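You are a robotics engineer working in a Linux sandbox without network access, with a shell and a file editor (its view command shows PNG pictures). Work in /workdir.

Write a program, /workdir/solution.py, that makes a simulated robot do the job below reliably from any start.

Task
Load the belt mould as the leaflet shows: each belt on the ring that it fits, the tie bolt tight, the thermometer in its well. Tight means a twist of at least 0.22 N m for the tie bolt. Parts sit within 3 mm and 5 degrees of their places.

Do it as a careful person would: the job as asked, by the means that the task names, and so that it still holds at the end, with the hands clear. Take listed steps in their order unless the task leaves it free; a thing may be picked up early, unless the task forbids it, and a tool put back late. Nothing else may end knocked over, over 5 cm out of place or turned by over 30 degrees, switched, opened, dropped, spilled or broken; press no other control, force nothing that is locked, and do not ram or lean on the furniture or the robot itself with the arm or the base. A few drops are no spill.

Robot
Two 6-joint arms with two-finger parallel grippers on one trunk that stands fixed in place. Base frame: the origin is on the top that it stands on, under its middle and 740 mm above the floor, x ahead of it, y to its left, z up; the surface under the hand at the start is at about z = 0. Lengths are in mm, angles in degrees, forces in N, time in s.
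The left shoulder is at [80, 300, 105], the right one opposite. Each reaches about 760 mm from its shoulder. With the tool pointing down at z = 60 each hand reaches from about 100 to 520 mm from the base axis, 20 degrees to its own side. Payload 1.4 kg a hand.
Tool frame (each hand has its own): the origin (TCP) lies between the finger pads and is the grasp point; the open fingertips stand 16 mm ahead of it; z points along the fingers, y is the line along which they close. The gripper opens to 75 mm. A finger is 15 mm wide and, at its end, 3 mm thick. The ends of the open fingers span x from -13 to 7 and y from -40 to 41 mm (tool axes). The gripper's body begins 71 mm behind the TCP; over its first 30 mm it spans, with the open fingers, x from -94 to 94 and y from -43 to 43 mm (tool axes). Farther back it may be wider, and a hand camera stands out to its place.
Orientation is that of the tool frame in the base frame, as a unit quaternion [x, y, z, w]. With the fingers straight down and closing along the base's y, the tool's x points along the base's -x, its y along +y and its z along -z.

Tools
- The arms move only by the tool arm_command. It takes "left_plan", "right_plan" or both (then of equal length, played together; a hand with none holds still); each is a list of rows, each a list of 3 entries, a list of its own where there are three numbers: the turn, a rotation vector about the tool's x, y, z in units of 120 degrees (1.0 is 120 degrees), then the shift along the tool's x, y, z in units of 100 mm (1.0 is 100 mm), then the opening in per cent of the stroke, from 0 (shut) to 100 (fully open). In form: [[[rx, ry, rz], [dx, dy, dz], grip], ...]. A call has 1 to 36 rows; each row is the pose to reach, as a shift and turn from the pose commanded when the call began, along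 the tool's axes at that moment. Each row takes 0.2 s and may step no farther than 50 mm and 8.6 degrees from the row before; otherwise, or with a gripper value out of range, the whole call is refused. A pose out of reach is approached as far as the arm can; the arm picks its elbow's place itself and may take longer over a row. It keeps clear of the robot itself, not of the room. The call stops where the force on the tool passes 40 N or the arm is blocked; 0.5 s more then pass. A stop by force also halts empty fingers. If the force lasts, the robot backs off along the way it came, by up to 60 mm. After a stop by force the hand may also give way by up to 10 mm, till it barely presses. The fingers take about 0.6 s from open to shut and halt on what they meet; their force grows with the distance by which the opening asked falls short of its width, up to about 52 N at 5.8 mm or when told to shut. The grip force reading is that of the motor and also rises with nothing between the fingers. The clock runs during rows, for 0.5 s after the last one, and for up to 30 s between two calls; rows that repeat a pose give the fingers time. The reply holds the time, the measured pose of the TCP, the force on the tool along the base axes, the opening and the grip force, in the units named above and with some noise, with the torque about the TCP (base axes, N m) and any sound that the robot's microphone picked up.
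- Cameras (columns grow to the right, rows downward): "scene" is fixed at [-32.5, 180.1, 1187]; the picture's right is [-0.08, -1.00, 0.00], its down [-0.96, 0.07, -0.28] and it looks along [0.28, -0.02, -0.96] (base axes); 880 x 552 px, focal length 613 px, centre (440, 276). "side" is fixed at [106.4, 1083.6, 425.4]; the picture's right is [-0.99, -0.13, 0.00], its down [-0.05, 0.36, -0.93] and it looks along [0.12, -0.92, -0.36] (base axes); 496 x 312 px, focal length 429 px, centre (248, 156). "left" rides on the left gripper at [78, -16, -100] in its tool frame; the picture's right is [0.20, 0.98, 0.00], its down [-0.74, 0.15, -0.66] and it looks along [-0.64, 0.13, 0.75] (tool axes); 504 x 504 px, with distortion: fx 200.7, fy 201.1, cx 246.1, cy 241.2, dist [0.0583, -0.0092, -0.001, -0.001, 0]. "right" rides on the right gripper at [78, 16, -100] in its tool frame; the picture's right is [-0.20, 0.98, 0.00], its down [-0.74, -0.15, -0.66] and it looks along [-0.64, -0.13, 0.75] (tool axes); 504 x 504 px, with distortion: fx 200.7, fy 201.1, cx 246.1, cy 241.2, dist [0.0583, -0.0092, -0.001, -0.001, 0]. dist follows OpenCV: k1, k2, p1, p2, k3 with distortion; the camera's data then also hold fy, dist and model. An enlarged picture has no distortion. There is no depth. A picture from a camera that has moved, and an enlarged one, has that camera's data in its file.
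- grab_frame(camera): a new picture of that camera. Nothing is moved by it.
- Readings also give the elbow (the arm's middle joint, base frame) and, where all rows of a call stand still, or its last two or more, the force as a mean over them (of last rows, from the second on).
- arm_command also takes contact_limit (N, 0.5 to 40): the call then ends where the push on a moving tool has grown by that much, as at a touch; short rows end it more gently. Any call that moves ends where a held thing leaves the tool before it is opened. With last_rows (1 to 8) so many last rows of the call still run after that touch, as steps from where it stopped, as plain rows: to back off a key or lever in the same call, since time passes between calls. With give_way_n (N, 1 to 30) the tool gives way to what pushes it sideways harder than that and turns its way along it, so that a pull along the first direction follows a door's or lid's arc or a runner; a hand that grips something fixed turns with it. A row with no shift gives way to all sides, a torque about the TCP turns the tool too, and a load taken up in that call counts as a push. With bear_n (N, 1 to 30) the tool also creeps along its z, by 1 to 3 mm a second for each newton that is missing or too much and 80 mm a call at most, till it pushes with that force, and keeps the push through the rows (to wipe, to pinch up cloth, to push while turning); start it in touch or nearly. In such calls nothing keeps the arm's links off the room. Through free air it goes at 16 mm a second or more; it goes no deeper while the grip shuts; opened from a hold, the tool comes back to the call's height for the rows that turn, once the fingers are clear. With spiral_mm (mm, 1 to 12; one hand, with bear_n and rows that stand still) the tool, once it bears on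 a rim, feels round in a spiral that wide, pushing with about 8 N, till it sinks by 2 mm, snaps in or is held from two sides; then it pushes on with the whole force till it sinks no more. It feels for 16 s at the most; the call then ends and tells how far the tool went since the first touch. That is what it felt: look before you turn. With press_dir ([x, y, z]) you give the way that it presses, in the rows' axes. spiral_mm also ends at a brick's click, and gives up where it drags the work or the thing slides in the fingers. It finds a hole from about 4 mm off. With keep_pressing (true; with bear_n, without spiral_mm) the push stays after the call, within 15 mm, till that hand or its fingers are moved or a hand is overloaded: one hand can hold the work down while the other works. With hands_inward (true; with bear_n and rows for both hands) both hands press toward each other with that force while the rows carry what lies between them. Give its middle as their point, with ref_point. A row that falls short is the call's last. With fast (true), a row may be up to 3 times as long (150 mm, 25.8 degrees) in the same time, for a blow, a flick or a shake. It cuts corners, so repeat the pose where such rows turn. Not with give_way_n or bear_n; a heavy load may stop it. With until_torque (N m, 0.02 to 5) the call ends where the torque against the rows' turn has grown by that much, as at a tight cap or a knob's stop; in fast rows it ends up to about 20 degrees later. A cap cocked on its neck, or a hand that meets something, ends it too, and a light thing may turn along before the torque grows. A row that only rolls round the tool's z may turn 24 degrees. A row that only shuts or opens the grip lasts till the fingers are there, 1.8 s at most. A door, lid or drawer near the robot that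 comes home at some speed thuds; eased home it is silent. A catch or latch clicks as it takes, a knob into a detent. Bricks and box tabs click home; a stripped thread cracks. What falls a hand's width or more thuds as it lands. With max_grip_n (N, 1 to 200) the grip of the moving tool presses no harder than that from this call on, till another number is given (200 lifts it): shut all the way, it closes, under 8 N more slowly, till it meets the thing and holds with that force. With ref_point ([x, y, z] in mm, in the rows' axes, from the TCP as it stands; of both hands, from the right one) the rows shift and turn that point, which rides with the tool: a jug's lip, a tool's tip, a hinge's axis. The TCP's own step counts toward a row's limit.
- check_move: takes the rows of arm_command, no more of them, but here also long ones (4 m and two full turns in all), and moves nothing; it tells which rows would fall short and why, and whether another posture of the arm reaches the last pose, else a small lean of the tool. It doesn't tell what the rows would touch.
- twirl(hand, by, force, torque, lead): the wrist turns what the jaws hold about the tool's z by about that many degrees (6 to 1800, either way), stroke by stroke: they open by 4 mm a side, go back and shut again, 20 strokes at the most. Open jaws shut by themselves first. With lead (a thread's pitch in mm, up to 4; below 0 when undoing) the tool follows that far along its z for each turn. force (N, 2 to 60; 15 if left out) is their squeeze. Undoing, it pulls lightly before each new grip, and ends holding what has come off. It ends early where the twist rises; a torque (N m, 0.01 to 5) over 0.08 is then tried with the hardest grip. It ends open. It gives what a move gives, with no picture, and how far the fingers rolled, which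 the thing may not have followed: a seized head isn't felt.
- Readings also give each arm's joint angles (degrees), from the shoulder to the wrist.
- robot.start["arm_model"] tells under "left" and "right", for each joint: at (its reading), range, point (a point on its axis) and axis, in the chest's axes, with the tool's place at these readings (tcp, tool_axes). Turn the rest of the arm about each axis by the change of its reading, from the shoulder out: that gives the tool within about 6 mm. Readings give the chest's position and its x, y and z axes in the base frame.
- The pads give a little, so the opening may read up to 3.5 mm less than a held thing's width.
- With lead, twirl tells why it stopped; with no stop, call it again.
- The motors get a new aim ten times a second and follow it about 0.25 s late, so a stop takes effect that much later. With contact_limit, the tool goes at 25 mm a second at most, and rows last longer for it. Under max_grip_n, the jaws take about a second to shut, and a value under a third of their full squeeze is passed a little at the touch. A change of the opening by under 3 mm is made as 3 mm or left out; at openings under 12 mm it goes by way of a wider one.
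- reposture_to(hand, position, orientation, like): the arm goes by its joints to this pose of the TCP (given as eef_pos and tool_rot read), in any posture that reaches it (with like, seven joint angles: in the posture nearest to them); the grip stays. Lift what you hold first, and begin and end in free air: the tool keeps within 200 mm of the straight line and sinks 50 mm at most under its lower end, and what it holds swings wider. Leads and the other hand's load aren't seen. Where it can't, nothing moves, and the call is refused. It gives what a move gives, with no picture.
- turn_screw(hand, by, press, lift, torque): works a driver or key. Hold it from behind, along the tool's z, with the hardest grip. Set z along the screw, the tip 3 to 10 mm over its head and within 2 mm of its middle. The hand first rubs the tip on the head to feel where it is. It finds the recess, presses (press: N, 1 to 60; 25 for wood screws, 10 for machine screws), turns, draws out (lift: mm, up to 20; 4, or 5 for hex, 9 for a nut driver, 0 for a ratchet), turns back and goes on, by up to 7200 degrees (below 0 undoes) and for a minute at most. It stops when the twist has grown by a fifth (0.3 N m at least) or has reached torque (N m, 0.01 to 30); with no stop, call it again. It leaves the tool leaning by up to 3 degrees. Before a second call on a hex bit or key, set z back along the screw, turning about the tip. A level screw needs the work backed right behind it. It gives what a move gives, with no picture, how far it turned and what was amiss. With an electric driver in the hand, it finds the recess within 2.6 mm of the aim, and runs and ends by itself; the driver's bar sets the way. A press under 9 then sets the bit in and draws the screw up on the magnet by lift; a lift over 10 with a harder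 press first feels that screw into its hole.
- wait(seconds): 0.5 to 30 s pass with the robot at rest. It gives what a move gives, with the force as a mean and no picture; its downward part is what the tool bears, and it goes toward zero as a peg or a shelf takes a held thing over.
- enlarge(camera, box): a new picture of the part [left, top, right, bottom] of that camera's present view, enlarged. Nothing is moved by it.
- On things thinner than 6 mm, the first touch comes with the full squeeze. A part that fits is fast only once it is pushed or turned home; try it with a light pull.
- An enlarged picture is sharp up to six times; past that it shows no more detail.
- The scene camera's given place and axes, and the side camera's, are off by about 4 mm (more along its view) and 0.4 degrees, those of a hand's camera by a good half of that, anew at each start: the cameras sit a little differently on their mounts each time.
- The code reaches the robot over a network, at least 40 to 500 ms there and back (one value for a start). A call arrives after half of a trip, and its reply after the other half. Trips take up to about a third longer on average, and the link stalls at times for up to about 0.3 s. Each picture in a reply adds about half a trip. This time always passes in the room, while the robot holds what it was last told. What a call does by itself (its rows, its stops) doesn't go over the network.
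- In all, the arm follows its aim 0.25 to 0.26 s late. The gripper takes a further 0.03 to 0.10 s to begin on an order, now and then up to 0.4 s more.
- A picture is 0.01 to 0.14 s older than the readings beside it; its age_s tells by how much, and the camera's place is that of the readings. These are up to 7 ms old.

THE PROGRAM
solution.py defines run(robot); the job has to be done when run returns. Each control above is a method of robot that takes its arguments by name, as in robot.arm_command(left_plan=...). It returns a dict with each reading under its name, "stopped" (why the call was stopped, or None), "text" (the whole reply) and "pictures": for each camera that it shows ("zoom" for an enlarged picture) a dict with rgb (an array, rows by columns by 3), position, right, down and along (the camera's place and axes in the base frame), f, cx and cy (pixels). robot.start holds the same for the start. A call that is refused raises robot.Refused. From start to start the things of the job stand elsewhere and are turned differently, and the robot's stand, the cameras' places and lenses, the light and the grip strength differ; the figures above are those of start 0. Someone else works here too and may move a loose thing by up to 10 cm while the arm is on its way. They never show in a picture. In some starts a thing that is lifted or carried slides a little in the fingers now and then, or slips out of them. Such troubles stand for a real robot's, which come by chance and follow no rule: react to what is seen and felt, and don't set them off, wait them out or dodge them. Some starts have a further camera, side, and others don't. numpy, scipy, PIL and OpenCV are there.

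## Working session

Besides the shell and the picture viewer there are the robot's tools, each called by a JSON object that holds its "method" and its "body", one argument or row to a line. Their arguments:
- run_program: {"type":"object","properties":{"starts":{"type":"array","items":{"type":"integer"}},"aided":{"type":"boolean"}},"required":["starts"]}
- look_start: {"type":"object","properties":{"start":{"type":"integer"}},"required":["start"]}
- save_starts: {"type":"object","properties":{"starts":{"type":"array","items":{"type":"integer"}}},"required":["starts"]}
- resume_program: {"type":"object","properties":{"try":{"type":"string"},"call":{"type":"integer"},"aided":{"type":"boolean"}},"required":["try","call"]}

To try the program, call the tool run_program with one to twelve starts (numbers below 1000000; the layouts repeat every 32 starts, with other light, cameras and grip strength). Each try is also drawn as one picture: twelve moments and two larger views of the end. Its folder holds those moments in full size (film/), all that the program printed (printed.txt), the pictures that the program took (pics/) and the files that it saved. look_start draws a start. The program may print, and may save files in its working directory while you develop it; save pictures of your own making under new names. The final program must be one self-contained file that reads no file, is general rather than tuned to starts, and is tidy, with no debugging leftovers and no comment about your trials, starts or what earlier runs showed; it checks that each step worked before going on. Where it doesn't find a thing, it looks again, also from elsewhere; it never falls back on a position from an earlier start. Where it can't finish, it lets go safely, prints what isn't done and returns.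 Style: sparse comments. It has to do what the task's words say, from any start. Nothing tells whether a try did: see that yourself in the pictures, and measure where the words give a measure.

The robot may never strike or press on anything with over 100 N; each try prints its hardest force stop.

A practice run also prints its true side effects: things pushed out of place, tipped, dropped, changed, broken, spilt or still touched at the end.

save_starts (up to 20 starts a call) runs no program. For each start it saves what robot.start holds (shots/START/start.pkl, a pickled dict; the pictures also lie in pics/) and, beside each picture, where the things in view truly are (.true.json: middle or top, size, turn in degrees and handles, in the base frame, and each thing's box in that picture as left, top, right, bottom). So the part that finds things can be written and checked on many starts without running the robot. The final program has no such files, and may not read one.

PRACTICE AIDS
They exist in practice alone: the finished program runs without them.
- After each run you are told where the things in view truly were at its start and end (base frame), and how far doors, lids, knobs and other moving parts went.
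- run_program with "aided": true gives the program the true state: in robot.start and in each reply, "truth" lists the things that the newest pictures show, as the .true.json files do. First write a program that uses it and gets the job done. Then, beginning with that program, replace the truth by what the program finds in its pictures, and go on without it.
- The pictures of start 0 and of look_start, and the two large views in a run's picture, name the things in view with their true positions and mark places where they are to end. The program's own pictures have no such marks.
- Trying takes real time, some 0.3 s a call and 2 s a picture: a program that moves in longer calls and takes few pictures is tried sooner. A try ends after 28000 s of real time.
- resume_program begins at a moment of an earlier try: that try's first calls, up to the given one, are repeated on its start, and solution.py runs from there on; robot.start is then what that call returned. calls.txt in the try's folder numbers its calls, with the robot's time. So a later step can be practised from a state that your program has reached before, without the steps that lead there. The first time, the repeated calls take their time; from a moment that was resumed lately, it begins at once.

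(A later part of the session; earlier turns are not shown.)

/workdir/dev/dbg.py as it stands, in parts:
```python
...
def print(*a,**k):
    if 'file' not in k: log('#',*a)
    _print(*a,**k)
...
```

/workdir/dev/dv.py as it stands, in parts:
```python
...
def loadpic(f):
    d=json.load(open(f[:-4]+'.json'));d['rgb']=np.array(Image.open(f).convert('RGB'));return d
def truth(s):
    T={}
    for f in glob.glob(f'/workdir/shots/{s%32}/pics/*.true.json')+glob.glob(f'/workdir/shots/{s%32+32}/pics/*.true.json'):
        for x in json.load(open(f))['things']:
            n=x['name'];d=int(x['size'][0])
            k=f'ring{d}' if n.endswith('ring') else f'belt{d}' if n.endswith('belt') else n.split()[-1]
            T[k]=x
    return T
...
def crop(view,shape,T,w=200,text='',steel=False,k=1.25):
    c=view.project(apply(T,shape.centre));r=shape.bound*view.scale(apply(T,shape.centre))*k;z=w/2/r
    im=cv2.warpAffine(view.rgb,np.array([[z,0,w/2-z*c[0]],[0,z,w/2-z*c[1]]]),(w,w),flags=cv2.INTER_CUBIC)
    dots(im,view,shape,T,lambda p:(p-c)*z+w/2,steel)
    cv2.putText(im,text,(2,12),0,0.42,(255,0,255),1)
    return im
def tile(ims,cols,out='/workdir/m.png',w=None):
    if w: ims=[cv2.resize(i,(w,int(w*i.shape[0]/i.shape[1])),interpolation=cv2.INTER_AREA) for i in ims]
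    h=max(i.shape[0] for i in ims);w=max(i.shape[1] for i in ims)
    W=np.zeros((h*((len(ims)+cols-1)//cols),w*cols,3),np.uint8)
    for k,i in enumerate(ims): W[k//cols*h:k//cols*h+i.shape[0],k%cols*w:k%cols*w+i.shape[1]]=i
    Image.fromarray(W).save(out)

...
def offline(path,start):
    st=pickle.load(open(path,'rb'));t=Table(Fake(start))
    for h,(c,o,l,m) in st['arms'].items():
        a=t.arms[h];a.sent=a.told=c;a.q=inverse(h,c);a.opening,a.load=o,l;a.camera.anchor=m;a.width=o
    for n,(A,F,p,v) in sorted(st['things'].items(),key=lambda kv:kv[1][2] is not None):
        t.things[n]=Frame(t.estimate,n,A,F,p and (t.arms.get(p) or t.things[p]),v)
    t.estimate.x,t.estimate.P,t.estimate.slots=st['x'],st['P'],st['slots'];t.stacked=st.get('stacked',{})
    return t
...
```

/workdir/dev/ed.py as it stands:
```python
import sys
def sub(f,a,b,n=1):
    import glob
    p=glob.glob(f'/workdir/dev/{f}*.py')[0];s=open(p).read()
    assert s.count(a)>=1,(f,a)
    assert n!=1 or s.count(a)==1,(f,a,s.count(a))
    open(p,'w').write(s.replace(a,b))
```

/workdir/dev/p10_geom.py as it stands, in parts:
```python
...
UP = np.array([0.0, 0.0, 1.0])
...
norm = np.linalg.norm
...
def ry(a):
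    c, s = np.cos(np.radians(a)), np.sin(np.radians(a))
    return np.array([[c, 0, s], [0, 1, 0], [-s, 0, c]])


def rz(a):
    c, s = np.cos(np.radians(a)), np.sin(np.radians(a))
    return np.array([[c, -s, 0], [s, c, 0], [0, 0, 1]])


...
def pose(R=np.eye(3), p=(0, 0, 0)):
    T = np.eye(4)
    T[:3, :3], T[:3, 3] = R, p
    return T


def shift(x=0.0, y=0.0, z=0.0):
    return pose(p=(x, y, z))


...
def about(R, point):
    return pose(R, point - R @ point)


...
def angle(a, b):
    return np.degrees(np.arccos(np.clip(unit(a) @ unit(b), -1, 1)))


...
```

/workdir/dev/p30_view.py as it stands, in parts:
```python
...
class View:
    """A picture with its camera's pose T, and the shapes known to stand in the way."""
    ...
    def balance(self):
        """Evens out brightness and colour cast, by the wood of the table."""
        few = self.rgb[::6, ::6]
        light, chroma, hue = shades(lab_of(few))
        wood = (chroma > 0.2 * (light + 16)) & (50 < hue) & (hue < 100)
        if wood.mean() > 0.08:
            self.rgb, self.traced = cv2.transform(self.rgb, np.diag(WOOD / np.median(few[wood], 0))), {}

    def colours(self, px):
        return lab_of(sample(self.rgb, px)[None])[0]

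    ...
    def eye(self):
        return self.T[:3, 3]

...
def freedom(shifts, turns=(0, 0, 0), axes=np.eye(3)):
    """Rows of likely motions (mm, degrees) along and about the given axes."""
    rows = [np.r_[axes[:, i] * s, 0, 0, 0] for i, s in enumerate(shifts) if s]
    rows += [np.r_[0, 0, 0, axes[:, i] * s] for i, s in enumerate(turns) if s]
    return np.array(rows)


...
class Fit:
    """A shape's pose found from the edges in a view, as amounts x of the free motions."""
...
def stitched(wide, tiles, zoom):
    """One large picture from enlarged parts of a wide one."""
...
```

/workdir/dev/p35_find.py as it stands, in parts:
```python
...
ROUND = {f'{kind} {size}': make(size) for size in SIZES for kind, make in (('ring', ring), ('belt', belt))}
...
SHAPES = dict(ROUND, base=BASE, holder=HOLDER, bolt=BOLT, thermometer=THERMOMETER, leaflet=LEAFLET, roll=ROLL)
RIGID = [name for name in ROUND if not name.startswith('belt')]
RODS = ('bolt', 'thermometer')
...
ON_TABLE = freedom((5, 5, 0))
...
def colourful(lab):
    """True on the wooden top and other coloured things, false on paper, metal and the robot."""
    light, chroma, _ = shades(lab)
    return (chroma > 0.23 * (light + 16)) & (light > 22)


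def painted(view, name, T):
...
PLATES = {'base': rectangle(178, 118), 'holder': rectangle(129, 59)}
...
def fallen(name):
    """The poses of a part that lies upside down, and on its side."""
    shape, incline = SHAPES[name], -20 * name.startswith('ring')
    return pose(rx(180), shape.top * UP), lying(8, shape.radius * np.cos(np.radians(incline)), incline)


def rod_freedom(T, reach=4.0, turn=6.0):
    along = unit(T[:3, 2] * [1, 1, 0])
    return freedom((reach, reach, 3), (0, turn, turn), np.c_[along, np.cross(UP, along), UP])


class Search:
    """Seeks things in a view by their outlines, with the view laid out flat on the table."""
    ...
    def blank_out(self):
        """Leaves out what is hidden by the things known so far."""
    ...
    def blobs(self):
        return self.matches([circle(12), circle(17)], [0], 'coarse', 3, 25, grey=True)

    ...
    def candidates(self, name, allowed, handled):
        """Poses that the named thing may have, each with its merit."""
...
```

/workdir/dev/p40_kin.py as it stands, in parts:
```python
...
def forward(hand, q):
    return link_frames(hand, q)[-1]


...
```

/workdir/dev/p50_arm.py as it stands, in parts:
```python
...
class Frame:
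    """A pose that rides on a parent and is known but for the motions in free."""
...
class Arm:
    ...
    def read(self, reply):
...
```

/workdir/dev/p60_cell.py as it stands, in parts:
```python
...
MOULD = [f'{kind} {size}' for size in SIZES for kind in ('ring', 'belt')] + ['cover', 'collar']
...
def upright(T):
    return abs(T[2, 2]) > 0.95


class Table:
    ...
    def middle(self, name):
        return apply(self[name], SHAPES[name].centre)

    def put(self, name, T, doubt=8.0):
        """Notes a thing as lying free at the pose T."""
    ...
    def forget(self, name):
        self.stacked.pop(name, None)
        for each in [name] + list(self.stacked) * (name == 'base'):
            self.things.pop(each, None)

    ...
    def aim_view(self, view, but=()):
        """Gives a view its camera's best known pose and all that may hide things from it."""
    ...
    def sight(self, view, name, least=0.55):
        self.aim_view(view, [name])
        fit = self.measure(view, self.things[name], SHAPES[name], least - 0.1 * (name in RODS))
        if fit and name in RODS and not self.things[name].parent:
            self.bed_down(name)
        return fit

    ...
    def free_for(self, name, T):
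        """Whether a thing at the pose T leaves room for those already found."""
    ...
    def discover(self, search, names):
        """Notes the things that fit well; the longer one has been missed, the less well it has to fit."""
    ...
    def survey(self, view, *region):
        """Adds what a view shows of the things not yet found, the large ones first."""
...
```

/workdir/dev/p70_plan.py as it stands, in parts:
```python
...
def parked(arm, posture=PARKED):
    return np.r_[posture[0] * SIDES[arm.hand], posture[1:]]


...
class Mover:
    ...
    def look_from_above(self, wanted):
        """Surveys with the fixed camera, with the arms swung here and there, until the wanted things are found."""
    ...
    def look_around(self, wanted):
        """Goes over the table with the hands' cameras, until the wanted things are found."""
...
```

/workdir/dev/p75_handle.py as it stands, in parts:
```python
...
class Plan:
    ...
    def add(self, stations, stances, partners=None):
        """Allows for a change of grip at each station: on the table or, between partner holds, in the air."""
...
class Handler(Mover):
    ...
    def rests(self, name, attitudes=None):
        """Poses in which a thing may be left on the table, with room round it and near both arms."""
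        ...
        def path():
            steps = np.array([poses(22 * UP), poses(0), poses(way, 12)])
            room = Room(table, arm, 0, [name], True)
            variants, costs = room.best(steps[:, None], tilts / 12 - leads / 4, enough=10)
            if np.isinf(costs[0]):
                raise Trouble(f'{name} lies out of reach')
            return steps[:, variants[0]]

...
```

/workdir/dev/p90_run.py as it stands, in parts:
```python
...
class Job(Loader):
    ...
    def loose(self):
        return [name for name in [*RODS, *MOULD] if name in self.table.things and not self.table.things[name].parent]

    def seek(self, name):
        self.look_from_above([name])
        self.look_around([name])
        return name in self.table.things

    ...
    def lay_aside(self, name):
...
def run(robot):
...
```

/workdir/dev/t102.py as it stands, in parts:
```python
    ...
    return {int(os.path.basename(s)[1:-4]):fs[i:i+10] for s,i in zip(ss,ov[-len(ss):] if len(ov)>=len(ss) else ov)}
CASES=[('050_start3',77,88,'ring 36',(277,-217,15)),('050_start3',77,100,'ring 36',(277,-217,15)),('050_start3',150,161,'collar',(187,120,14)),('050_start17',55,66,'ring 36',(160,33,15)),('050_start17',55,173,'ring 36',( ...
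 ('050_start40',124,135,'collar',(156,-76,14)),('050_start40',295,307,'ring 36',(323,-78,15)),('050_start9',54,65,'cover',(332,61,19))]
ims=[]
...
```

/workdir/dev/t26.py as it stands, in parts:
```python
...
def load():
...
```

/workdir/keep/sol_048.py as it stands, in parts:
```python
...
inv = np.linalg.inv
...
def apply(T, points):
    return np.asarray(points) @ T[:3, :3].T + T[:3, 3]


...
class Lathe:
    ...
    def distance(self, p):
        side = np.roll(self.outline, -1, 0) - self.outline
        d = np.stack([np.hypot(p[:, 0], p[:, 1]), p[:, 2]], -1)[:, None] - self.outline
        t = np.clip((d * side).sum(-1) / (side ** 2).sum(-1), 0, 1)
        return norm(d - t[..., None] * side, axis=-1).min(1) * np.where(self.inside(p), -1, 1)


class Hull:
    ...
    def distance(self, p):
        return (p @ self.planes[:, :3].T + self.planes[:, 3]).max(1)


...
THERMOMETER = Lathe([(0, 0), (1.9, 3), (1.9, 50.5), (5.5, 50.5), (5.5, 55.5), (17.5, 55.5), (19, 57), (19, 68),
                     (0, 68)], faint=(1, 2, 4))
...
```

```bash
cd /workdir; cat > dev/t110.py <<'E'
exec(open('/workdir/dev/dv.py').read())
def sets(run):
    fs=sorted(glob.glob(f'/workdir/runs/{run}/pics/*.png'),key=lambda f:int(os.path.basename(f).split('_')[0]))
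    ov=[i for i,f in enumerate(fs) if f.endswith('scene.png') and i+9<len(fs) and all('zoom' in g for g in fs[i+1:i+10])]
    ss=sorted(glob.glob(f'/workdir/runs/{run}/s*.jpg'),key=lambda f:int(os.path.basename(f)[1:-4]))
    return {int(os.path.basename(s)[1:-4]):fs[i:i+10] for s,i in zip(ss,ov)}
def setup(run,ck,n):
    s=int(run.split('start')[1]);f=f'/workdir/runs/{run}/ck_{ck}.pkl'
    t=offline(f,s);st=pickle.load(open(f,'rb'));T=View(st['pics']['scene']).T;t.cameras['scene'].anchor=T;t.cameras['scene'].pivot=T[:3,3]
    t.handled=set(st.get('handled',()))
    pics=[loadpic(g) for g in sets(run)[n]]
    for a in t.arms.values(): a.q=parked(a);a.told=a.sent=forward(a.hand,a.q)
    return t,t.view('scene',stitched(pics[0],pics[1:],2.4))
E
cat > dev/t111.py <<'E'
exec(open('/workdir/dev/t110.py').read())
t,view=setup('051_start271',327,338)
print(truth(271)['belt36'],t.middle('thermometer'),t['thermometer'][:3,2])
P=np.array(truth(271)['belt36']['centre'])
view.balance();S=Search(view);t.aim_view(view);S.blank_out()
print([(T[:3,3],r) for T,r in S.circles if norm(T[:2,3]-P[:2])<30])
r=sorted(S.candidates('belt 36',lambda *a:True,False),key=lambda e:-e[0])
print([(round(m,2),T[:3,3],t.free_for('belt 36',T)) for m,T in r])
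tile([crop(view,SHAPES['belt 36'],shift(*P[:2]),400,k=3),crop(view,SHAPES['thermometer'],t['thermometer'],400,k=2)],2)
E
python dev/t111.py
```

```text
{'name': 'uncured belt', 'centre': [370.0, -251.0, 6.0], 'size': [36.0, 36.0, 12.0], 'yaw': 178.0, 'tilt': 0, 'foot_top_z': [0.0, 12.0]} [ 387.18 -227.95   14.51] [-0.65 -0.65  0.4 ]
[(array([ 364., -238.,    0.]), np.float64(20.0)), (array([ 372., -248.,    0.]), np.float64(30.5))]
[(np.float64(0.63), array([ 368.44, -240.82,    0.  ]), True), (np.float64(0.31), array([337.68, 332.93,   0.  ]), False), (np.float64(0.19), array([258.34, 181.96,   0.  ]), False)]
```

View /workdir/m.png

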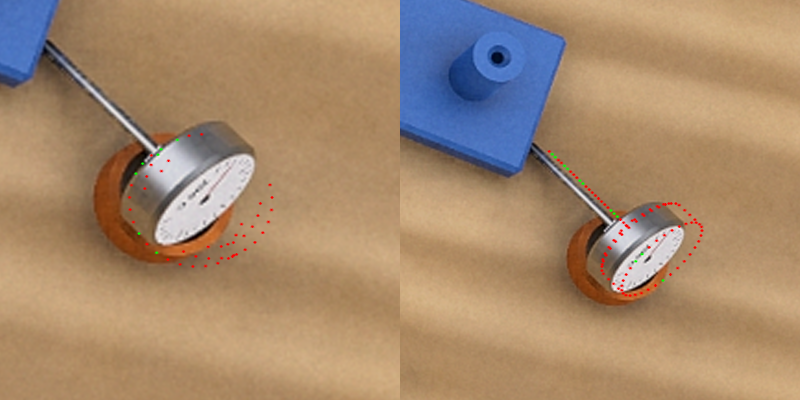

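```bash
cd /workdir; cat > dev/t111.py <<'E'
exec(open('/workdir/dev/t110.py').read())
for n in (14,338):
    t,view=setup('051_start271',327,n)
    view.balance();S=Search(view);t.aim_view(view);S.blank_out()
    print([(T[:3,3],r,t.free_for('belt 36',T),THERMOMETER.distance(apply(inv(t['thermometer'])@T,SHAPES['belt 36'].centre[None]))) for T,r in S.circles if norm(T[:2,3]-[368,-243])<30])
    t.survey(view);print('belt 36' in t.things)
E
python dev/t111.py; diff <(grep -A16 'def free_for' keep/sol_048.py) <(grep -A16 'def free_for' dev/p60_cell.py)
```

```text
[(array([ 362., -236.,    0.]), np.float64(18.5), True, array([4.99]))]
True
[(array([ 364., -238.,    0.]), np.float64(20.0), True, array([4.05])), (array([ 372., -248.,    0.]), np.float64(30.5), True, array([2.26]))]
True
3,4c3
<         centre = apply(T, SHAPES[name].centre)
<         for other in set(self.things) - {name, *RODS}:
---
>         for other in set(self.things) - {name}:
7,8c6,12
<             local = apply(inv(self[other]), centre[None]) * [1, 1, 0] + 5 * UP
<             if SHAPES[other].distance(local)[0] < 9 or (other in ROUND and norm(local[0, :2]) < SHAPES[other].radius):
---
>             shape, centre = SHAPES[other], apply(inv(self[other]) @ T, SHAPES[name].centre[None])
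>             if other in RODS or not upright(self[other]):
>                 if shape.distance(centre)[0] < 2:
>                     return False
>             elif shape.distance(centre * [1, 1, 0] + 5 * UP)[0] < 9:
>                 return False
>             elif other in ROUND and norm(centre[0, :2]) < shape.radius:
14,17d17
<         names = [name for name in names if name not in self.things and name not in self.stacked]
<         if not names:
<             return
<         self.aim_view(search.view)
```

```bash
cd /workdir; cat > dev/t111.py <<'E'
exec(open('/workdir/dev/t110.py').read())
t,view=setup('051_start271',327,338)
print(sets('051_start271')[338][0], t.estimate['scene'], t.cameras['scene'].pose[:3,3])
tile([crop(view,SHAPES[n],t[n],330,n,k=1.5) for n in ('holder','cover','thermometer')],3)
E
python dev/t111.py; grep -E 'thermometer|holder|belt 36' runs/051_start271/log.txt | grep -v -E 'survey|>>' | head -20; cat runs/051_start271/printed.txt | head -20; ls runs/051_start271/pics | head -30
```

```text
/workdir/runs/051_start271/pics/375_scene.png [ 0.25 -1.   -0.05  0.63  0.37 -0.33] [  29.63  146.5  1187.02]
  37 c14    see scene holder OK sup 0.74 sh 1.00 moved [ 1.7 -0.5  0.3] 0.1
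  60 c14    see scene thermometer OK sup 0.84 sh 1.00 moved [ 0.  -0.1 -0.2] 0.2
 182 c57    see left holder OK sup 0.62 sh 0.51 moved [-0.3 -0.1 -0.5] 0.0
 205 c64    see left holder no sup 0.50 sh 1.00 moved [-0.   0.  -0.3] 0.0
 218 c68    see right holder OK sup 0.70 sh 1.00 moved [-0.7 -1.3  0.5] 0.3
 244 c77    see right holder OK sup 0.74 sh 0.70 moved [-0.1 -0.1 -0.5] 0.1
 263 c84    see left holder OK sup 0.70 sh 1.00 moved [-0.3 -0.1 -0.4] 0.1
 295 c96    see right holder OK sup 0.69 sh 0.97 moved [-0.   0.1 -0.1] 0.0
 302 c99    see right holder OK sup 0.75 sh 1.00 moved [-0.  -0.7  0. ] 0.1
 332 c114    see right holder OK sup 0.74 sh 1.00 moved [-0.   0.4 -0. ] 0.2
 974 c382    see left holder OK sup 0.67 sh 1.00 moved [-0.1  0.  -0.3] 0.0
1000 c393    see left holder OK sup 0.69 sh 1.00 moved [ 0.5  1.  -0. ] 0.1
1010 c397    see right holder OK sup 0.75 sh 1.00 moved [-0.2 -0.5 -0. ] 0.2
1040 c412    see right holder OK sup 0.75 sh 1.00 moved [ 0.1 -0.5 -0.6] 0.1
1048 c416    see right belt 36 OK sup 0.65 sh 0.49 moved [ -0.7  -1.9 -10.4] 0.4
1050 c417    see right belt 36 OK sup 0.65 sh 0.48 moved [ -0.6  -0.9 -11.1] 0.4
1050 c417 # belt 36 is not seen in its place
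1149 c473    see left holder OK sup 0.70 sh 1.00 moved [-0.1 -0.  -0.2] 0.0
1175 c484    see left holder OK sup 0.69 sh 1.00 moved [ 0.2  0.7 -0.3] 0.1
1184 c488    see right holder OK sup 0.74 sh 1.00 moved [ 0.1 -0.1  0.1] 0.1
belt 36 is not seen in its place
belt 36 is not seen in its place
belt 36 is not seen in its place
belt 36 is not seen in its place
belt 36 is not seen in its place
belt 36 is not seen in its place
belt 36 is not seen in its place
belt 36 is not seen in its place
belt 36 is not seen in its place
belt 36 is not seen in its place
Not done: stack belt 36, stack cover, stack collar, insert bolt, confirm bolt, tighten bolt, insert thermometer, confirm thermometer
000_left.json
000_left.png
000_right.json
000_right.png
000_scene.json
000_scene.png
000_side.json
000_side.png
007_scene.json
007_scene.png
008_zoom.json
008_zoom.png
009_zoom.json
009_zoom.png
010_zoom.json
010_zoom.png
011_zoom.json
011_zoom.png
012_zoom.json
012_zoom.png
013_zoom.json
013_zoom.png
014_zoom.json
014_zoom.png
015_zoom.json
015_zoom.png
016_zoom.json
016_zoom.png
020_scene.json
020_scene.png
```

View /workdir/m.png

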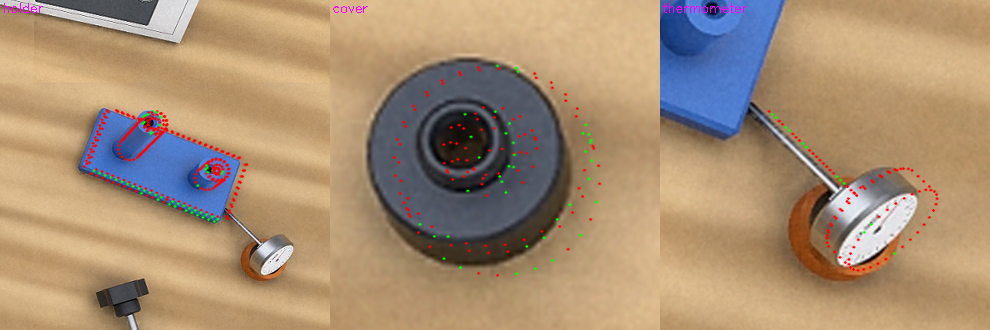

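```bash
cd /workdir; sed -i "s/t.cameras\['scene'\].pivot=T\[:3,3\]/t.cameras['scene'].pivot=T[:3,3];t.cameras['scene'].free=freedom((4,4,8),(0.4,0.4,0.4),T[:3,:3])/" dev/t110.py; cat > dev/t111.py <<'E'
exec(open('/workdir/dev/t110.py').read())
for n in (14,338):
    t,view=setup('051_start271',327,n)
    view.balance();S=Search(view);t.aim_view(view);S.blank_out()
    print([(T[:3,3],r,t.free_for('belt 36',T),THERMOMETER.distance(apply(inv(t['thermometer'])@T,SHAPES['belt 36'].centre[None]))) for T,r in S.circles if norm(T[:2,3]-[368,-243])<30])
    r=sorted(S.candidates('belt 36',lambda *a:True,False),key=lambda e:-e[0])
    print([(round(m,2),T[:3,3],t.free_for('belt 36',T)) for m,T in r])
    t.survey(view);print('belt 36' in t.things)
tile([crop(view,SHAPES[n],t[n],330,n,k=1.5) for n in ('holder','cover','thermometer')],3)
E
python dev/t111.py
```

```text
[(array([ 362., -242.,    0.]), np.float64(18.5), False, array([1.89]))]
[(np.float64(0.67), array([ 369.27, -246.81,    0.  ]), False), (np.float64(0.38), array([375.24, 240.18,   0.  ]), True), (np.float64(0.27), array([182.14,  88.47,   0.  ]), True)]
False
[(array([ 364., -244.,    0.]), np.float64(18.5), False, array([1.22]))]
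[(np.float64(0.7), array([ 369.25, -246.8 ,    0.  ]), False)]
False
```

```bash
cd /workdir; mkdir -p keep/dev051 && cp dev/p*.py keep/dev051/; cat > dev/ed1.py <<'E'
from ed import sub
sub('p35', '''ON_TABLE = freedom((5, 5, 0))
''','''ON_TABLE = freedom((5, 5, 0))
PERCHED = freedom((5, 5, 5), (9, 9, 0))
''')
sub('p35','''    table = colourful(view.colours(around)).mean() if len(around) else 0
''','''    table = (colourful(view.colours(around)).sum() + 2.5) / (len(around) + 4) if len(around) else 0.6
''')
sub('p35','''    """Seeks things in a view by their outlines, with the view laid out flat on the table."""

    def __init__(self, view, low=(-150, -800), high=(860, 800)):
        self.view, self.low = view, np.array(low, float)
''','''    """Seeks things in a view by their outlines, with the view laid out flat on the table or a raised floor."""

    def __init__(self, view, low=(-150, -800), high=(860, 800), floor=0):
        self.view, self.low, self.floor = view, np.array(low, float), floor
''')
sub('p35','np.full_like(x, 13)','np.full_like(x, floor + 13)')
sub('p35','''(*(self.low + [column * cell, row * cell]), 0)), i))''','''(*(self.low + [column * cell, row * cell]), self.floor)), i))''')
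sub('p35','''            yield [T @ rest for T, radius in self.circles if -7.5 < radius - SHAPES[name].radius < 4], ON_TABLE, 10, 3
''','''            poses = [T @ rest for T, radius in self.circles if -7.5 < radius - SHAPES[name].radius < 4]
            yield poses, PERCHED if self.floor else ON_TABLE, 10, 3
''')
sub('p35','''                moves = rod_freedom(T) if free is None else free
                fit = Fit(self.view, SHAPES[name], T, moves, name == 'bolt', search=name in RODS or free is None)
''','''                moves = rod_freedom(T) if free is None else free
                search = name in RODS or free is None or free is PERCHED
                fit = Fit(self.view, SHAPES[name], T, moves, name == 'bolt', search)
''')
sub('p60','''        if upright(T):
            free = freedom((doubt, doubt, 0), (0, 0, 0 if isinstance(SHAPES[name], Lathe) else 3))
        else:
            free = rod_freedom(T, doubt, 4.0)
        self.things[name] = Frame(self.estimate, name, T, free, pivot=apply(T, SHAPES[name].centre))
''','''        shape = SHAPES[name]
        middle = apply(T, shape.centre)
        if not upright(T):
            free = rod_freedom(T, doubt, 4.0)
        elif not isinstance(shape, Lathe):
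            free = freedom((doubt, doubt, 0), (0, 0, 3))
        else:
            perched = doubt / 2 * (middle[2] > shape.centre[2] + 1)
            free = freedom((doubt, doubt, perched), (perched, perched, 0))
        self.things[name] = Frame(self.estimate, name, T, free, pivot=middle)
''')
sub('p60','''    def free_for(self, name, T):
        """Whether a thing at the pose T leaves room for those already found."""
        for other in set(self.things) - {name}:
            if name in RODS and not upright(T) and other.split()[0] in ('belt', 'holder'):
                continue
''','''    def free_for(self, name, T, under=()):
        """Whether a thing at the pose T leaves room for those already found; rods may lie across low things."""
        for other in set(self.things) - {name, *under}:
            if name in RODS and not upright(T) and other.split()[0] in ('belt', 'holder'):
                continue
            if other in RODS and name.startswith('belt'):
                continue
''')
sub('p60','''        self.aim_view(search.view)
        search.blank_out()
''','''        self.aim_view(search.view)
        search.blank_out()
        allowed = partial(self.free_for, under=PLATES if search.floor else ())
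''')
sub('p60','search.candidates(name, self.free_for, name in self.handled)]','search.candidates(name, allowed, name in self.handled)]')
sub('p60','score > least and self.free_for(name, T):','score > least and allowed(name, T):')
sub('p60','''            self.discover(search, names)
        self.misses''','''            self.discover(search, names)
        dropped = sorted(self.handled - {*self.things, *self.stacked})
        if dropped:
            self.discover(Search(view, *region, floor=13), dropped)
        self.misses''')
sub('p10','from copy import copy\n','from copy import copy\nfrom functools import partial\n')
sub('p90','''        self.look_around([name])
        return name in self.table.things
''','''        self.look_around([name])
        for rod in sorted({*RODS} & {*self.loose()} - self.table.handled):
            if name not in {*self.table.things, *self.table.handled}:
                self.lay_aside(rod)
                self.look_from_above([name])
        return name in self.table.things
''')
sub('p90','''    def seek(self, name):
''','''    def seek(self, name):
        """Looks for a thing from above, from near by and under the rods; tells whether it is found."""
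''')
E
cd dev && python ed1.py && cd .. && python dev/t111.py; grep -E '>>|#|survey|SOUND|grip' runs/051_start275/log.txt | sed -n 1,50p | cut -c1-200; ls runs/051_start275/*.pkl
```

```text
[(array([ 362., -242.,    0.]), np.float64(18.5), True, array([1.89]))]
[(np.float64(0.67), array([ 369.27, -246.81,    0.  ]), True), (np.float64(0.38), array([375.24, 240.18,   0.  ]), True), (np.float64(0.27), array([182.14,  88.47,   0.  ]), True)]
True
[(array([ 364., -244.,    0.]), np.float64(18.5), True, array([1.22]))]
[(np.float64(0.69), array([ 369.25, -246.8 ,    0.  ]), True)]
True
   7 c2 >> look_from_above ['base', 'leaflet', 'ring 60', 'belt 60', 'ring 54', 'belt 54', 'ring 48', 'belt 48', 'ring 42', 'belt 42', 'ring 36', 'belt 36', 'cover', 'collar', 'bolt', 'thermometer']
  65 c14 survey scene 28s  missing []
 172 c40 >> stack ring 60
 197 c48   grip (0,) {'max_grip_n': 30} 51.0 30.2
 228 c58   grip (np.float64(64.0),) {} 64.0 0.0
 233 c60 >> stack belt 60
 251 c68   grip (0,) {'max_grip_n': 12} 3.2 13.1
 275 c76   grip (7.2,) {} 6.5 0.0
 279 c78 >> stack ring 54
 292 c85   grip (0,) {'max_grip_n': 30} 44.9 30.1
 319 c95   grip (np.float64(58.0),) {} 57.9 0.1
 325 c97 >> stack belt 54
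 341 c105   grip (0,) {'max_grip_n': 12} 2.2 12.4
 347 c107 # right arm: stopped in row 18 (right hand): the held thing left the tool; the commanded pose is now the measured one
 347 c107 >> recover right arm: stopped in row 18 (right hand): the held thing left the tool; the commanded pose is now the measured one 1
 347 c108   grip (0,) {} 0.0 0.1
 347 c108 # belt 54 has slipped out of the hand
 347 c108 >> recover belt 54 has slipped out of the hand 2
 348 c109   grip (20.0,) {} 20.0 0.0
 348 c109 >> look_from_above ['belt 54']
 367 c120 survey scene 2s [] missing ['belt 54']
 389 c132 survey scene 1s [] missing ['belt 54']
 414 c144 survey scene 1s [] missing ['belt 54']
 434 c156 survey scene 1s [] missing ['belt 54']
 434 c156 >> look_around ['belt 54']
 446 c160 survey right 0s [] missing ['belt 54']
 462 c164 survey left 0s [] missing ['belt 54']
 477 c169 survey right 0s [] missing ['belt 54']
 491 c174 survey left 0s [] missing ['belt 54']
 500 c178 survey right 0s [] missing ['belt 54']
 507 c181 survey right 1s [] missing ['belt 54']
 517 c185 survey left 0s [] missing ['belt 54']
 522 c188 survey left 0s [] missing ['belt 54']
 530 c191 survey left 0s [] missing ['belt 54']
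 540 c195 survey right 0s [] missing ['belt 54']
 540 c195 >> look_in_place belt 54
 551 c200 # belt 54 is not seen in its place
 551 c200 >> recover belt 54 is not seen in its place 3
 551 c200 >> look_from_above ['belt 54']
 568 c211 survey scene 1s [] missing ['belt 54']
 585 c223 survey scene 1s [] missing ['belt 54']
 604 c235 survey scene 1s [] missing ['belt 54']
 619 c247 survey scene 1s [] missing ['belt 54']
 619 c247 >> look_around ['belt 54']
 627 c251 survey right 0s [] missing ['belt 54']
 637 c255 survey left 0s [] missing ['belt 54']
 647 c260 survey right 0s [] missing ['belt 54']
 657 c265 survey left 0s [] missing ['belt 54']
 666 c269 survey right 0s [] missing ['belt 54']
 672 c272 survey right 0s [] missing ['belt 54']
runs/051_start275/ck_109.pkl
runs/051_start275/ck_200.pkl
runs/051_start275/ck_291.pkl
runs/051_start275/ck_382.pkl
runs/051_start275/ck_40.pkl
runs/051_start275/ck_473.pkl
runs/051_start275/ck_564.pkl
runs/051_start275/ck_60.pkl
runs/051_start275/ck_655.pkl
runs/051_start275/ck_746.pkl
runs/051_start275/ck_78.pkl
runs/051_start275/ck_97.pkl
```

```bash
cd /workdir; cat > dev/t112.py <<'E'
exec(open('/workdir/dev/t110.py').read())
_c=Search.candidates;ims=[]
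def cand(self,name,*a):
    r=list(_c(self,name,*a));print(self.floor,name,[(round(float(s),2),T[:3,3].round(),round(angle(T[:3,2],UP))) for s,T in r]);return r
Search.candidates=cand
for n in (120,132,211):
    t,view=setup('051_start275',109,n)
    t0=time.time();t.survey(view);print(time.time()-t0,'belt 54' in t.things and t['belt 54'][:3,2:].T)
    if 'belt 54' in t.things: ims.append(crop(view,SHAPES['belt 54'],t['belt 54'],330,k=2))
tile(ims,3)
E
python dev/t112.py
```

```text
0 belt 54 [(0.2, array([407., -82.,   0.]), 0)]
13 belt 54 [(0.45, array([372., 132.,  13.]), 4), (0.29, array([ 446., -175.,   13.]), 2), (0.45, array([371., 131.,  11.]), 12)]
1.7804923057556152 False
0 belt 54 [(0.16, array([411., -81.,   0.]), 0)]
13 belt 54 [(0.45, array([372., 131.,  13.]), 4), (0.24, array([ 445., -173.,   12.]), 4), (0.43, array([373., 131.,  11.]), 4)]
1.586761474609375 False
0 belt 54 []
13 belt 54 [(0.47, array([372., 132.,  13.]), 4), (0.24, array([ 444., -173.,   12.]), 3), (0.39, array([371., 132.,  11.]), 3)]
1.666579246520996 FalseTraceback (most recent call last):
  File "/workdir/dev/t112.py", line 10, in <module>
    tile(ims,3)
    ~~~~^^^^^^^
  File "<string>", line 32, in tile
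ValueError: max() iterable argument is empty
```

View /workdir/m.png

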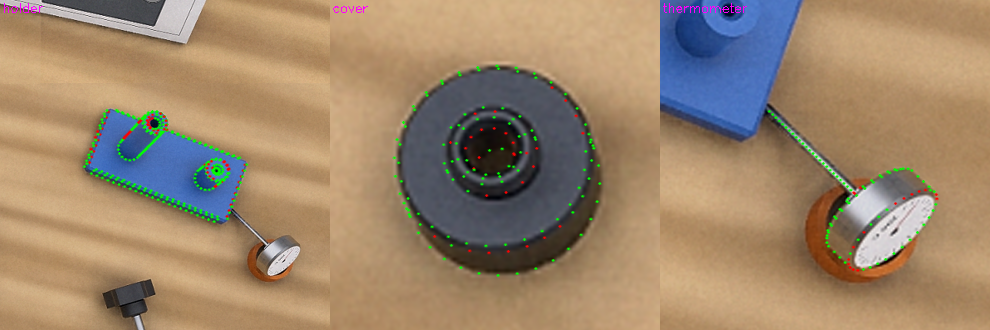

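```bash
cd /workdir; cat > dev/t112.py <<'E'
exec(open('/workdir/dev/t110.py').read())
_m=merit;ims=[]
def merit(name,fit):
    m=_m(name,fit)
    if norm(fit.T[:2,3]-[372,132])<15:
        print(round(m,2),'sup',round(fit.support,2),'share',round(fit.share,2),painted(fit.view,name,fit.T),fit.T[:3,3],fit.T[:3,2]);ims.append(crop(view,SHAPES[name],fit.T,330,k=1.7))
    return m
for n in (120,211):
    t,view=setup('051_start275',109,n)
    t0=time.time();t.survey(view)
tile(ims,4)
E
python dev/t112.py; tail -c 1500 runs/051_start275/printed.txt | tail -3
```

```text
0.45 sup 0.56 share 0.85 True [371.88 131.55  13.24] [0.06 0.03 1.  ]
0.45 sup 0.53 share 0.84 True [370.6  131.28  10.61] [ 0.2  -0.    0.98]
0.47 sup 0.57 share 0.86 True [371.85 131.51  13.29] [0.06 0.03 1.  ]
0.39 sup 0.51 share 0.84 True [371.33 131.81  10.99] [-0.04  0.01  1.  ]
belt 54 is not seen in its place
belt 54 is not seen in its place
Not done: stack belt 54, stack ring 48, stack belt 48, stack ring 42, stack belt 42, stack ring 36, stack belt 36, stack cover, stack collar, insert bolt, confirm bolt, tighten bolt, insert thermometer, confirm thermometer
```

View /workdir/m.png

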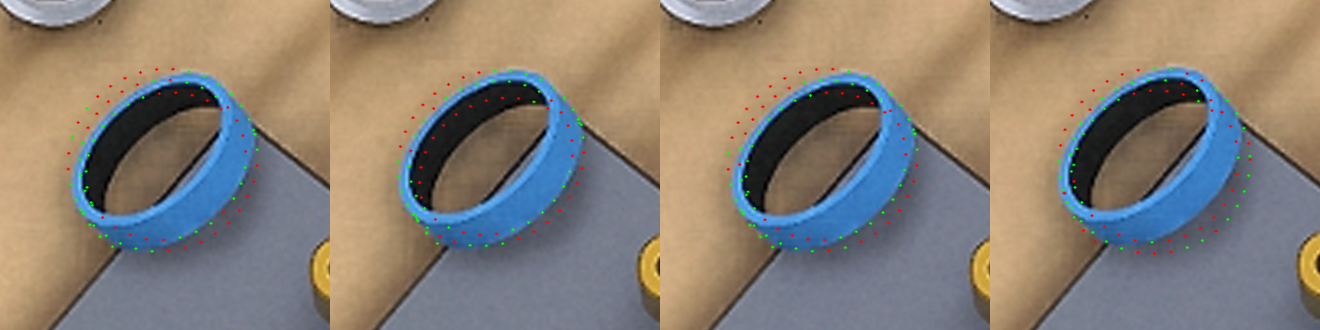

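```bash
cd /workdir; cat > dev/ed2.py <<'E'
from ed import sub
sub('p35','''        if handled and name in RIGID:
            upside_down, on_side = fallen(name)
            rests.append(upside_down)
''','''        if handled and name in ROUND:
            upside_down, on_side = fallen(name)
            rests += [upside_down] * (name in RIGID)
''')
sub('p35','''            poses = [T @ rest for T, radius in self.circles if -7.5 < radius - SHAPES[name].radius < 4]
            yield poses, PERCHED if self.floor else ON_TABLE, 10, 3
''','''            poses = [T @ rest for T, radius in self.circles if -7.5 < radius - SHAPES[name].radius < 4]
            if self.floor:
                poses += [T @ rest for T, _ in self.blobs()]
                yield [T @ about(lean, SHAPES[name].centre) for T in poses for lean in LEANS], PERCHED, 10, 5
            else:
                yield poses, ON_TABLE, 10, 3
''')
sub('p35','''PERCHED = freedom((5, 5, 5), (9, 9, 0))
''','''PERCHED = freedom((4, 4, 4), (7, 7, 0))
LEANS = [np.eye(3)] + [rz(yaw) @ ry(lean) @ rz(-yaw) for lean in (20, 40) for yaw in range(0, 360, 600 // lean * 2)]
''')
E
cd dev && python ed2.py && cd .. && sed -i 's/for yaw in range(0, 360, 600 \/\/ lean \* 2)\]/for yaw in range(0, 360, 1200 \/\/ lean)]/' dev/p35_find.py && sed -i 's/    t0=time.time();t.survey(view)$/    t0=time.time();t.survey(view);print(time.time()-t0,"belt 54" in t.things and t["belt 54"][:3,2:].T)/; s/<15:/<25:/; s/,330,/,220,/; s/tile(ims,4)/tile(ims,6)/' dev/t112.py && python dev/t112.py
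```

```text
0.98 sup 0.98 share 0.99 True [369.9  131.01  14.08] [0.64 0.   0.77]
0.46 sup 0.63 share 0.67 True [375.63 129.28  14.19] [-0.56  0.32  0.77]
0.93 sup 0.94 share 1.0 True [369.68 131.19  14.97] [0.63 0.   0.77]
0.43 sup 0.59 share 0.65 True [376.79 131.    14.71] [-0.64  0.03  0.77]
0.46 sup 0.59 share 0.84 True [370.88 132.16  12.78] [-0.02  0.    1.  ]
4.8225486278533936 [[  0.64   0.     0.77]
 [369.9  131.01  14.06]]
0.97 sup 0.98 share 0.99 True [369.9  131.    14.08] [0.64 0.   0.77]
0.44 sup 0.62 share 0.67 True [375.94 129.41  14.29] [-0.56  0.32  0.76]
0.92 sup 0.94 share 1.0 True [369.69 131.18  14.97] [ 0.63 -0.    0.77]
0.43 sup 0.59 share 0.62 True [376.   131.59  14.32] [-0.65 -0.01  0.76]
0.41 sup 0.53 share 0.71 True [370.87 130.62  13.29] [-0.34  0.01  0.94]
5.1442060470581055 [[  0.64   0.     0.77]
 [369.9  130.99  14.05]]
```

View /workdir/m.png

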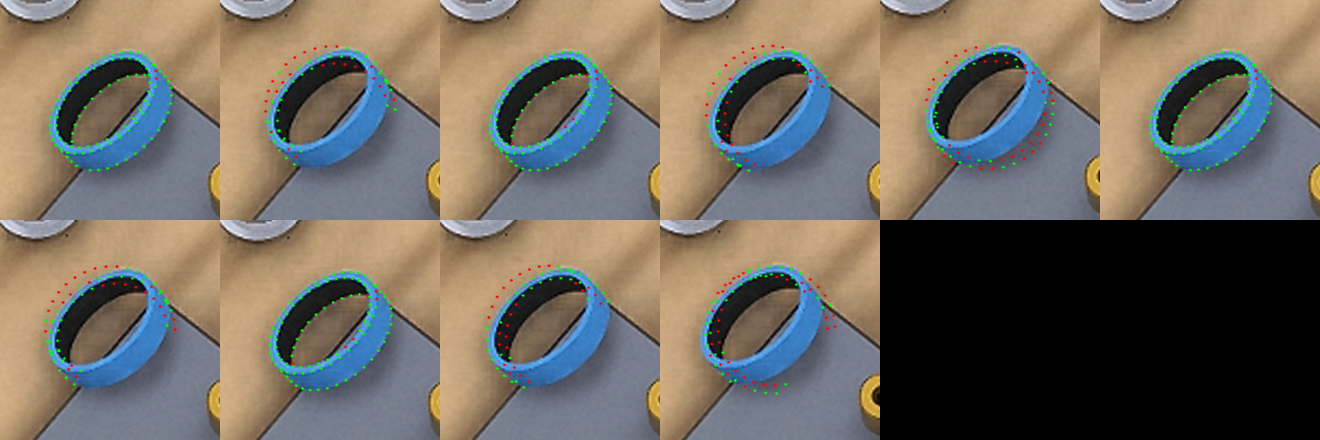

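```bash
cd /workdir; cat > dev/ed3.py <<'E'
from ed import sub
sub('p10','from functools import partial\n','')
sub('p60','''    def free_for(self, name, T, under=()):
        """Whether a thing at the pose T leaves room for those already found; rods may lie across low things."""
        for other in set(self.things) - {name, *under}:
''','''    def free_for(self, name, T):
        """Whether a thing at the pose T leaves room for those already found; rods may lie across low things."""
        for other in set(self.things) - {name}:
''')
sub('p60','''            if other in RODS or not upright(self[other]):
''','''            if other in RODS or not upright(self[other]) or other in PLATES and name in self.handled:
''')
sub('p60','''    def discover(self, search, names):''','''    def discover(self, searches, names):''')
sub('p60','''        self.aim_view(search.view)
        search.blank_out()
        allowed = partial(self.free_for, under=PLATES if search.floor else ())
''','''        view = searches[0].view
        self.aim_view(view)
        for search in searches:
            search.blank_out()
''')
sub('p60','''                 for name in names for score, T in search.candidates(name, allowed, name in self.handled)]''',
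'''                 for name in names for search in searches if name in self.handled or not search.floor
                 for score, T in search.candidates(name, self.free_for, name in self.handled)]''')
sub('p60','score > least and allowed(name, T):','score > least and self.free_for(name, T):')
sub('p60','self.sight(search.view, name, 0.4)','self.sight(view, name, 0.4)')
sub('p60','''        search = Search(view, *region)
        self.discover(search, ['base', 'holder', 'roll'])
''','''        dropped = self.handled - {*self.things, *self.stacked}
        searches = [Search(view, *region, floor=floor) for floor in ((0, 13) if dropped else (0,))]
        self.discover(searches, ['base', 'holder', 'roll'])
''')
sub('p60','''            self.discover(search, names)
        dropped = sorted(self.handled - {*self.things, *self.stacked})
        if dropped:
            self.discover(Search(view, *region, floor=13), dropped)
''','''            self.discover(searches, names)
''')
sub('p35','''                yield merit(name, fit) * (0.92 if name in RIGID and T[2, 2] < 0.5 else 1), fit.T
''','''                unlikely = bool(self.floor) + (name in ROUND and T[2, 2] < 0.5)
                yield merit(name, fit) * 0.92 ** unlikely, fit.T
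''')
E
cd dev && python ed3.py && cd .. && python dev/t112.py | grep -v sup; sed -i "s/^CASES=/exec(open('\/workdir\/dev\/t110.py').read().split('def setup')[1].join(['def setup','']))\nCASES=/" dev/t102.py; cat > dev/t113.py <<'E'
exec(open('/workdir/dev/t110.py').read())
def sets(run):
    fs=sorted(glob.glob(f'/workdir/runs/{run}/pics/*.png'))
    ov=[i for i,f in enumerate(fs) if f.endswith('scene.png') and i+9<len(fs) and all('zoom' in g for g in fs[i+1:i+10])]
    ss=sorted(glob.glob(f'/workdir/runs/{run}/s*.jpg'),key=lambda f:int(os.path.basename(f)[1:-4]))
    return {int(os.path.basename(s)[1:-4]):fs[i:i+10] for s,i in zip(ss,ov[-len(ss):] if len(ov)>=len(ss) else ov)}
CASES=[('050_start3',77,88,'ring 36',(277,-217,15)),('050_start3',77,100,'ring 36',(277,-217,15)),('050_start3',150,161,'collar',(187,120,14)),('050_start17',55,66,'ring 36',(160,33,15)),('050_start17',55,173,'ring 36',(160,33,15)),
 ('050_start40',124,135,'collar',(156,-76,14)),('050_start40',295,307,'ring 36',(323,-78,15)),('050_start9',54,65,'cover',(332,61,19))]
ims=[]
for run,ck,n,name,P in CASES:
    t,view=setup(run,ck,n);t.forget(name);t.handled.add(name);t0=time.time();t.survey(view)
    print(run,n,name,name in t.things and (t.middle(name).round(),t[name][:3,2]),P,'%.0fs'%(time.time()-t0))
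    if name in t.things: ims.append(crop(view,SHAPES[name],t[name],160,k=1.8))
# things that lie plainly on the table must stay so
t,view=setup('051_start275',40,14)
for name in MOULD+list(RODS):
    T=t[name];t.forget(name);t.handled={name};t0=time.time();t.survey(view)
    print(name,name in t.things and (t.middle(name)-apply(T,SHAPES[name].centre),round(angle(t[name][:3,2],T[:3,2]))),'%.0fs'%(time.time()-t0));t.put(name,T,1.)
tile(ims,8)
E
python dev/t113.py
```

```text
4.89011549949646 [[  0.64   0.     0.77]
 [369.9  131.01  14.06]]
5.157147169113159 [[  0.64   0.     0.77]
 [369.9  130.99  14.05]]
050_start3 88 ring 36 (array([ 284., -221.,   15.]), array([ 0.47, -0.82, -0.34])) (277, -217, 15) 11s
050_start3 100 ring 36 (array([ 284., -221.,   15.]), array([ 0.44, -0.83, -0.35])) (277, -217, 15) 11s
050_start3 161 collar (array([191., 116.,  14.]), array([-0.01,  1.  , -0.02])) (187, 120, 14) 16s
050_start17 66 ring 36 (array([159.,  36.,  15.]), array([ 0.66, -0.66, -0.36])) (160, 33, 15) 10s
050_start17 173 ring 36 (array([159.,  36.,  15.]), array([ 0.67, -0.65, -0.36])) (160, 33, 15) 8s
050_start40 135 collar (array([142., -87.,  28.]), array([-0.66,  0.75,  0.02])) (156, -76, 14) 7s
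050_start40 307 ring 36 False (323, -78, 15) 12s
050_start9 65 cover (array([331.,  63.,  19.]), array([ 0.7 , -0.71, -0.  ])) (332, 61, 19) 9s
ring 60 (array([ 0.07, -0.05,  0.  ]), 0) 9s
belt 60 (array([ 0.02, -0.01,  0.  ]), 0) 4s
ring 54 (array([0.1 , 0.02, 0.  ]), 0) 11s
belt 54 (array([-0.02,  0.01,  0.  ]), 0) 5s
ring 48 (array([ 0.  , -0.02,  0.  ]), 0) 10s
belt 48 (array([-0.  ,  0.01,  0.  ]), 0) 5s
ring 42 (array([-0.03, -0.04,  0.  ]), 0) 10s
belt 42 (array([-0.05, -0.  ,  0.  ]), 0) 6s
ring 36 (array([ 1.02,  4.21, 13.04]), 161) 10s
belt 36 (array([-0.,  0.,  0.]), 0) 5s
cover (array([ 0.43, -0.66,  0.  ]), 0) 8s
collar (array([-0.  , -0.01,  0.  ]), 0) 6s
bolt (array([-0.02,  0.04,  0.13]), 0) 9s
thermometer (array([0.02, 0.05, 0.  ]), 0) 6s
```

```bash
cd /workdir; python dev/t104.py; grep -E '>>|#|pick' runs/051_start277/log.txt | sed -n '/c1[5-9][0-9]\|c2/p' | head -60 | cut -c1-230
```

```text
[134.23 285.74   0.  ] [[inf inf inf inf inf inf inf inf inf inf inf inf inf inf inf inf inf inf]
 [inf inf inf inf inf inf inf inf inf inf inf inf inf inf inf inf 2.3 2. ]]
[array([165., 691., 459.]), array([-202.,  674.,  360.]), array([463., 265., 459.]), array([370., 560., 459.])]
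(17, np.int64(0), np.int64(27)) (30, np.int64(0), np.int64(27)) (31, np.int64(0), np.int64(27))
(11, np.int64(0), np.int64(23)) (24, np.int64(0), np.int64(23)) (26, np.int64(0), np.int64(23))
(92, np.int64(2), np.int64(39)) (101, np.int64(0), np.int64(23)) (100, np.int64(0), np.int64(23))
-35 [(3, 3, 78, 10, [30.0, 3.0, 141.0, 70.0, -12.0, -16.0])]
-25 [(-3, -3, 78, 12, [21.0, -6.0, 143.0, 68.0, -9.0, -17.0])]
-15 [(-9, -9, 36, 12, [17.0, -18.0, 147.0, 66.0, -6.0, -21.0])]
-5 [(-13, -13, 36, 10, [8.0, -29.0, 150.0, 65.0, -2.0, -21.0])]
5 [(-19, -19, 79, 6, [-1.0, -41.0, 153.0, 65.0, 1.0, -20.0])]
15 [(-26, -26, 36, 1, [-10.0, -54.0, 155.0, 67.0, 7.0, -28.0])]
25 [(-32, -32, 76, -3, [-22.0, -68.0, 158.0, 70.0, 12.0, -29.0])]
82
   8 c2 >> look_from_above ['base', 'leaflet', 'ring 60', 'belt 60', 'ring 54', 'belt 54', 'ring 48', 'belt 48', 'ring 42', 'belt 42', 'ring 36', 'belt 36', 'cover', 'collar', 'bolt', 'thermometer']
 570 c156 >> stack ring 42
 570 c156 pick ring 42 left axis [-0.2  0.  -1. ] at [ 1.8  0.  26.7]
 630 c177 >> stack belt 42
 630 c177 pick belt 42 left axis [-0.3  0.  -1. ] at [ 2.5 19.4 22.9]
 676 c194 >> stack ring 36
 676 c194 pick ring 36 left axis [-0.2  0.  -1. ] at [ 1.8  0.  26.7]
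 690 c200 # ring 36 was not where it had been seen
 690 c200 >> recover ring 36 was not where it had been seen 1
 694 c202 >> stack ring 36
 694 c202 pick ring 36 right axis [-0.8  0.  -0.6] at [14.3  0.  21.3]
 711 c208 # right arm: ['row 1 (row 1: the arm would meet the other arm; short by 12.0 mm and 0.0 degrees)']
 711 c208 >> recover right arm: ['row 1 (row 1: the arm would meet the other arm; short by 12.0 mm and 0.0 degrees)'] 2
 712 c209 # left arm: ['row 4 (row 4: the arm would meet the other arm; short by 4.0 mm and 0.0 degrees)']
 712 c209 >> recover left arm: ['row 4 (row 4: the arm would meet the other arm; short by 4.0 mm and 0.0 degrees)'] 3
 714 c211 >> stack ring 36
 715 c211 pick ring 36 right axis [-0.7  0.  -0.7] at [13.1  0.  22.6]
 716 c212 # right arm: ['row 3 (row 3: the arm would meet the other arm; short by 5.0 mm and 3.0 degrees)']
 716 c212 >> recover right arm: ['row 3 (row 3: the arm would meet the other arm; short by 5.0 mm and 3.0 degrees)'] 4
 717 c213 # left arm: ['row 3 (row 3: the arm would meet the other arm; short by 4.0 mm and 0.0 degrees)']
 717 c213 >> recover left arm: ['row 3 (row 3: the arm would meet the other arm; short by 4.0 mm and 0.0 degrees)'] 5
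 718 c215 >> stack ring 36
 718 c215 pick ring 36 right axis [-0.7  0.  -0.7] at [13.1  0.  22.6]
 719 c216 # right arm: ['row 3 (row 3: the arm would meet the other arm; short by 4.0 mm and 3.0 degrees)']
 719 c216 >> recover right arm: ['row 3 (row 3: the arm would meet the other arm; short by 4.0 mm and 3.0 degrees)'] 6
 721 c218 >> stack ring 36
 721 c218 pick ring 36 right axis [-0.7  0.  -0.7] at [13.1  0.  22.6]
 723 c219 # left arm: ['row 3 (row 3: the arm would meet the other arm; short by 5.0 mm and 0.0 degrees)']
 723 c219 >> recover left arm: ['row 3 (row 3: the arm would meet the other arm; short by 5.0 mm and 0.0 degrees)'] 7
 726 c221 >> stack ring 36
 727 c221 pick ring 36 right axis [-0.7  0.  -0.7] at [13.1  0.  22.6]
 736 c223 # right arm: ['row 34 (row 34: the arm would meet the other arm; short by 4.0 mm and 0.0 degrees)']
 736 c223 >> recover right arm: ['row 34 (row 34: the arm would meet the other arm; short by 4.0 mm and 0.0 degrees)'] 8
 739 c225 >> inspect ring 36
 752 c230 >> stack ring 36
 754 c230 # no hand can take ring 36
 754 c230 >> recover no hand can take ring 36 9
 757 c231 >> inspect ring 36
 771 c237 >> stack ring 36
 772 c237 # no hand can take ring 36
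 772 c237 >> clear_hands
 777 c239 # Not done: stack ring 36, stack belt 36, stack cover, stack collar, insert bolt, confirm bolt, tighten bolt, insert thermometer, confirm thermometer
```

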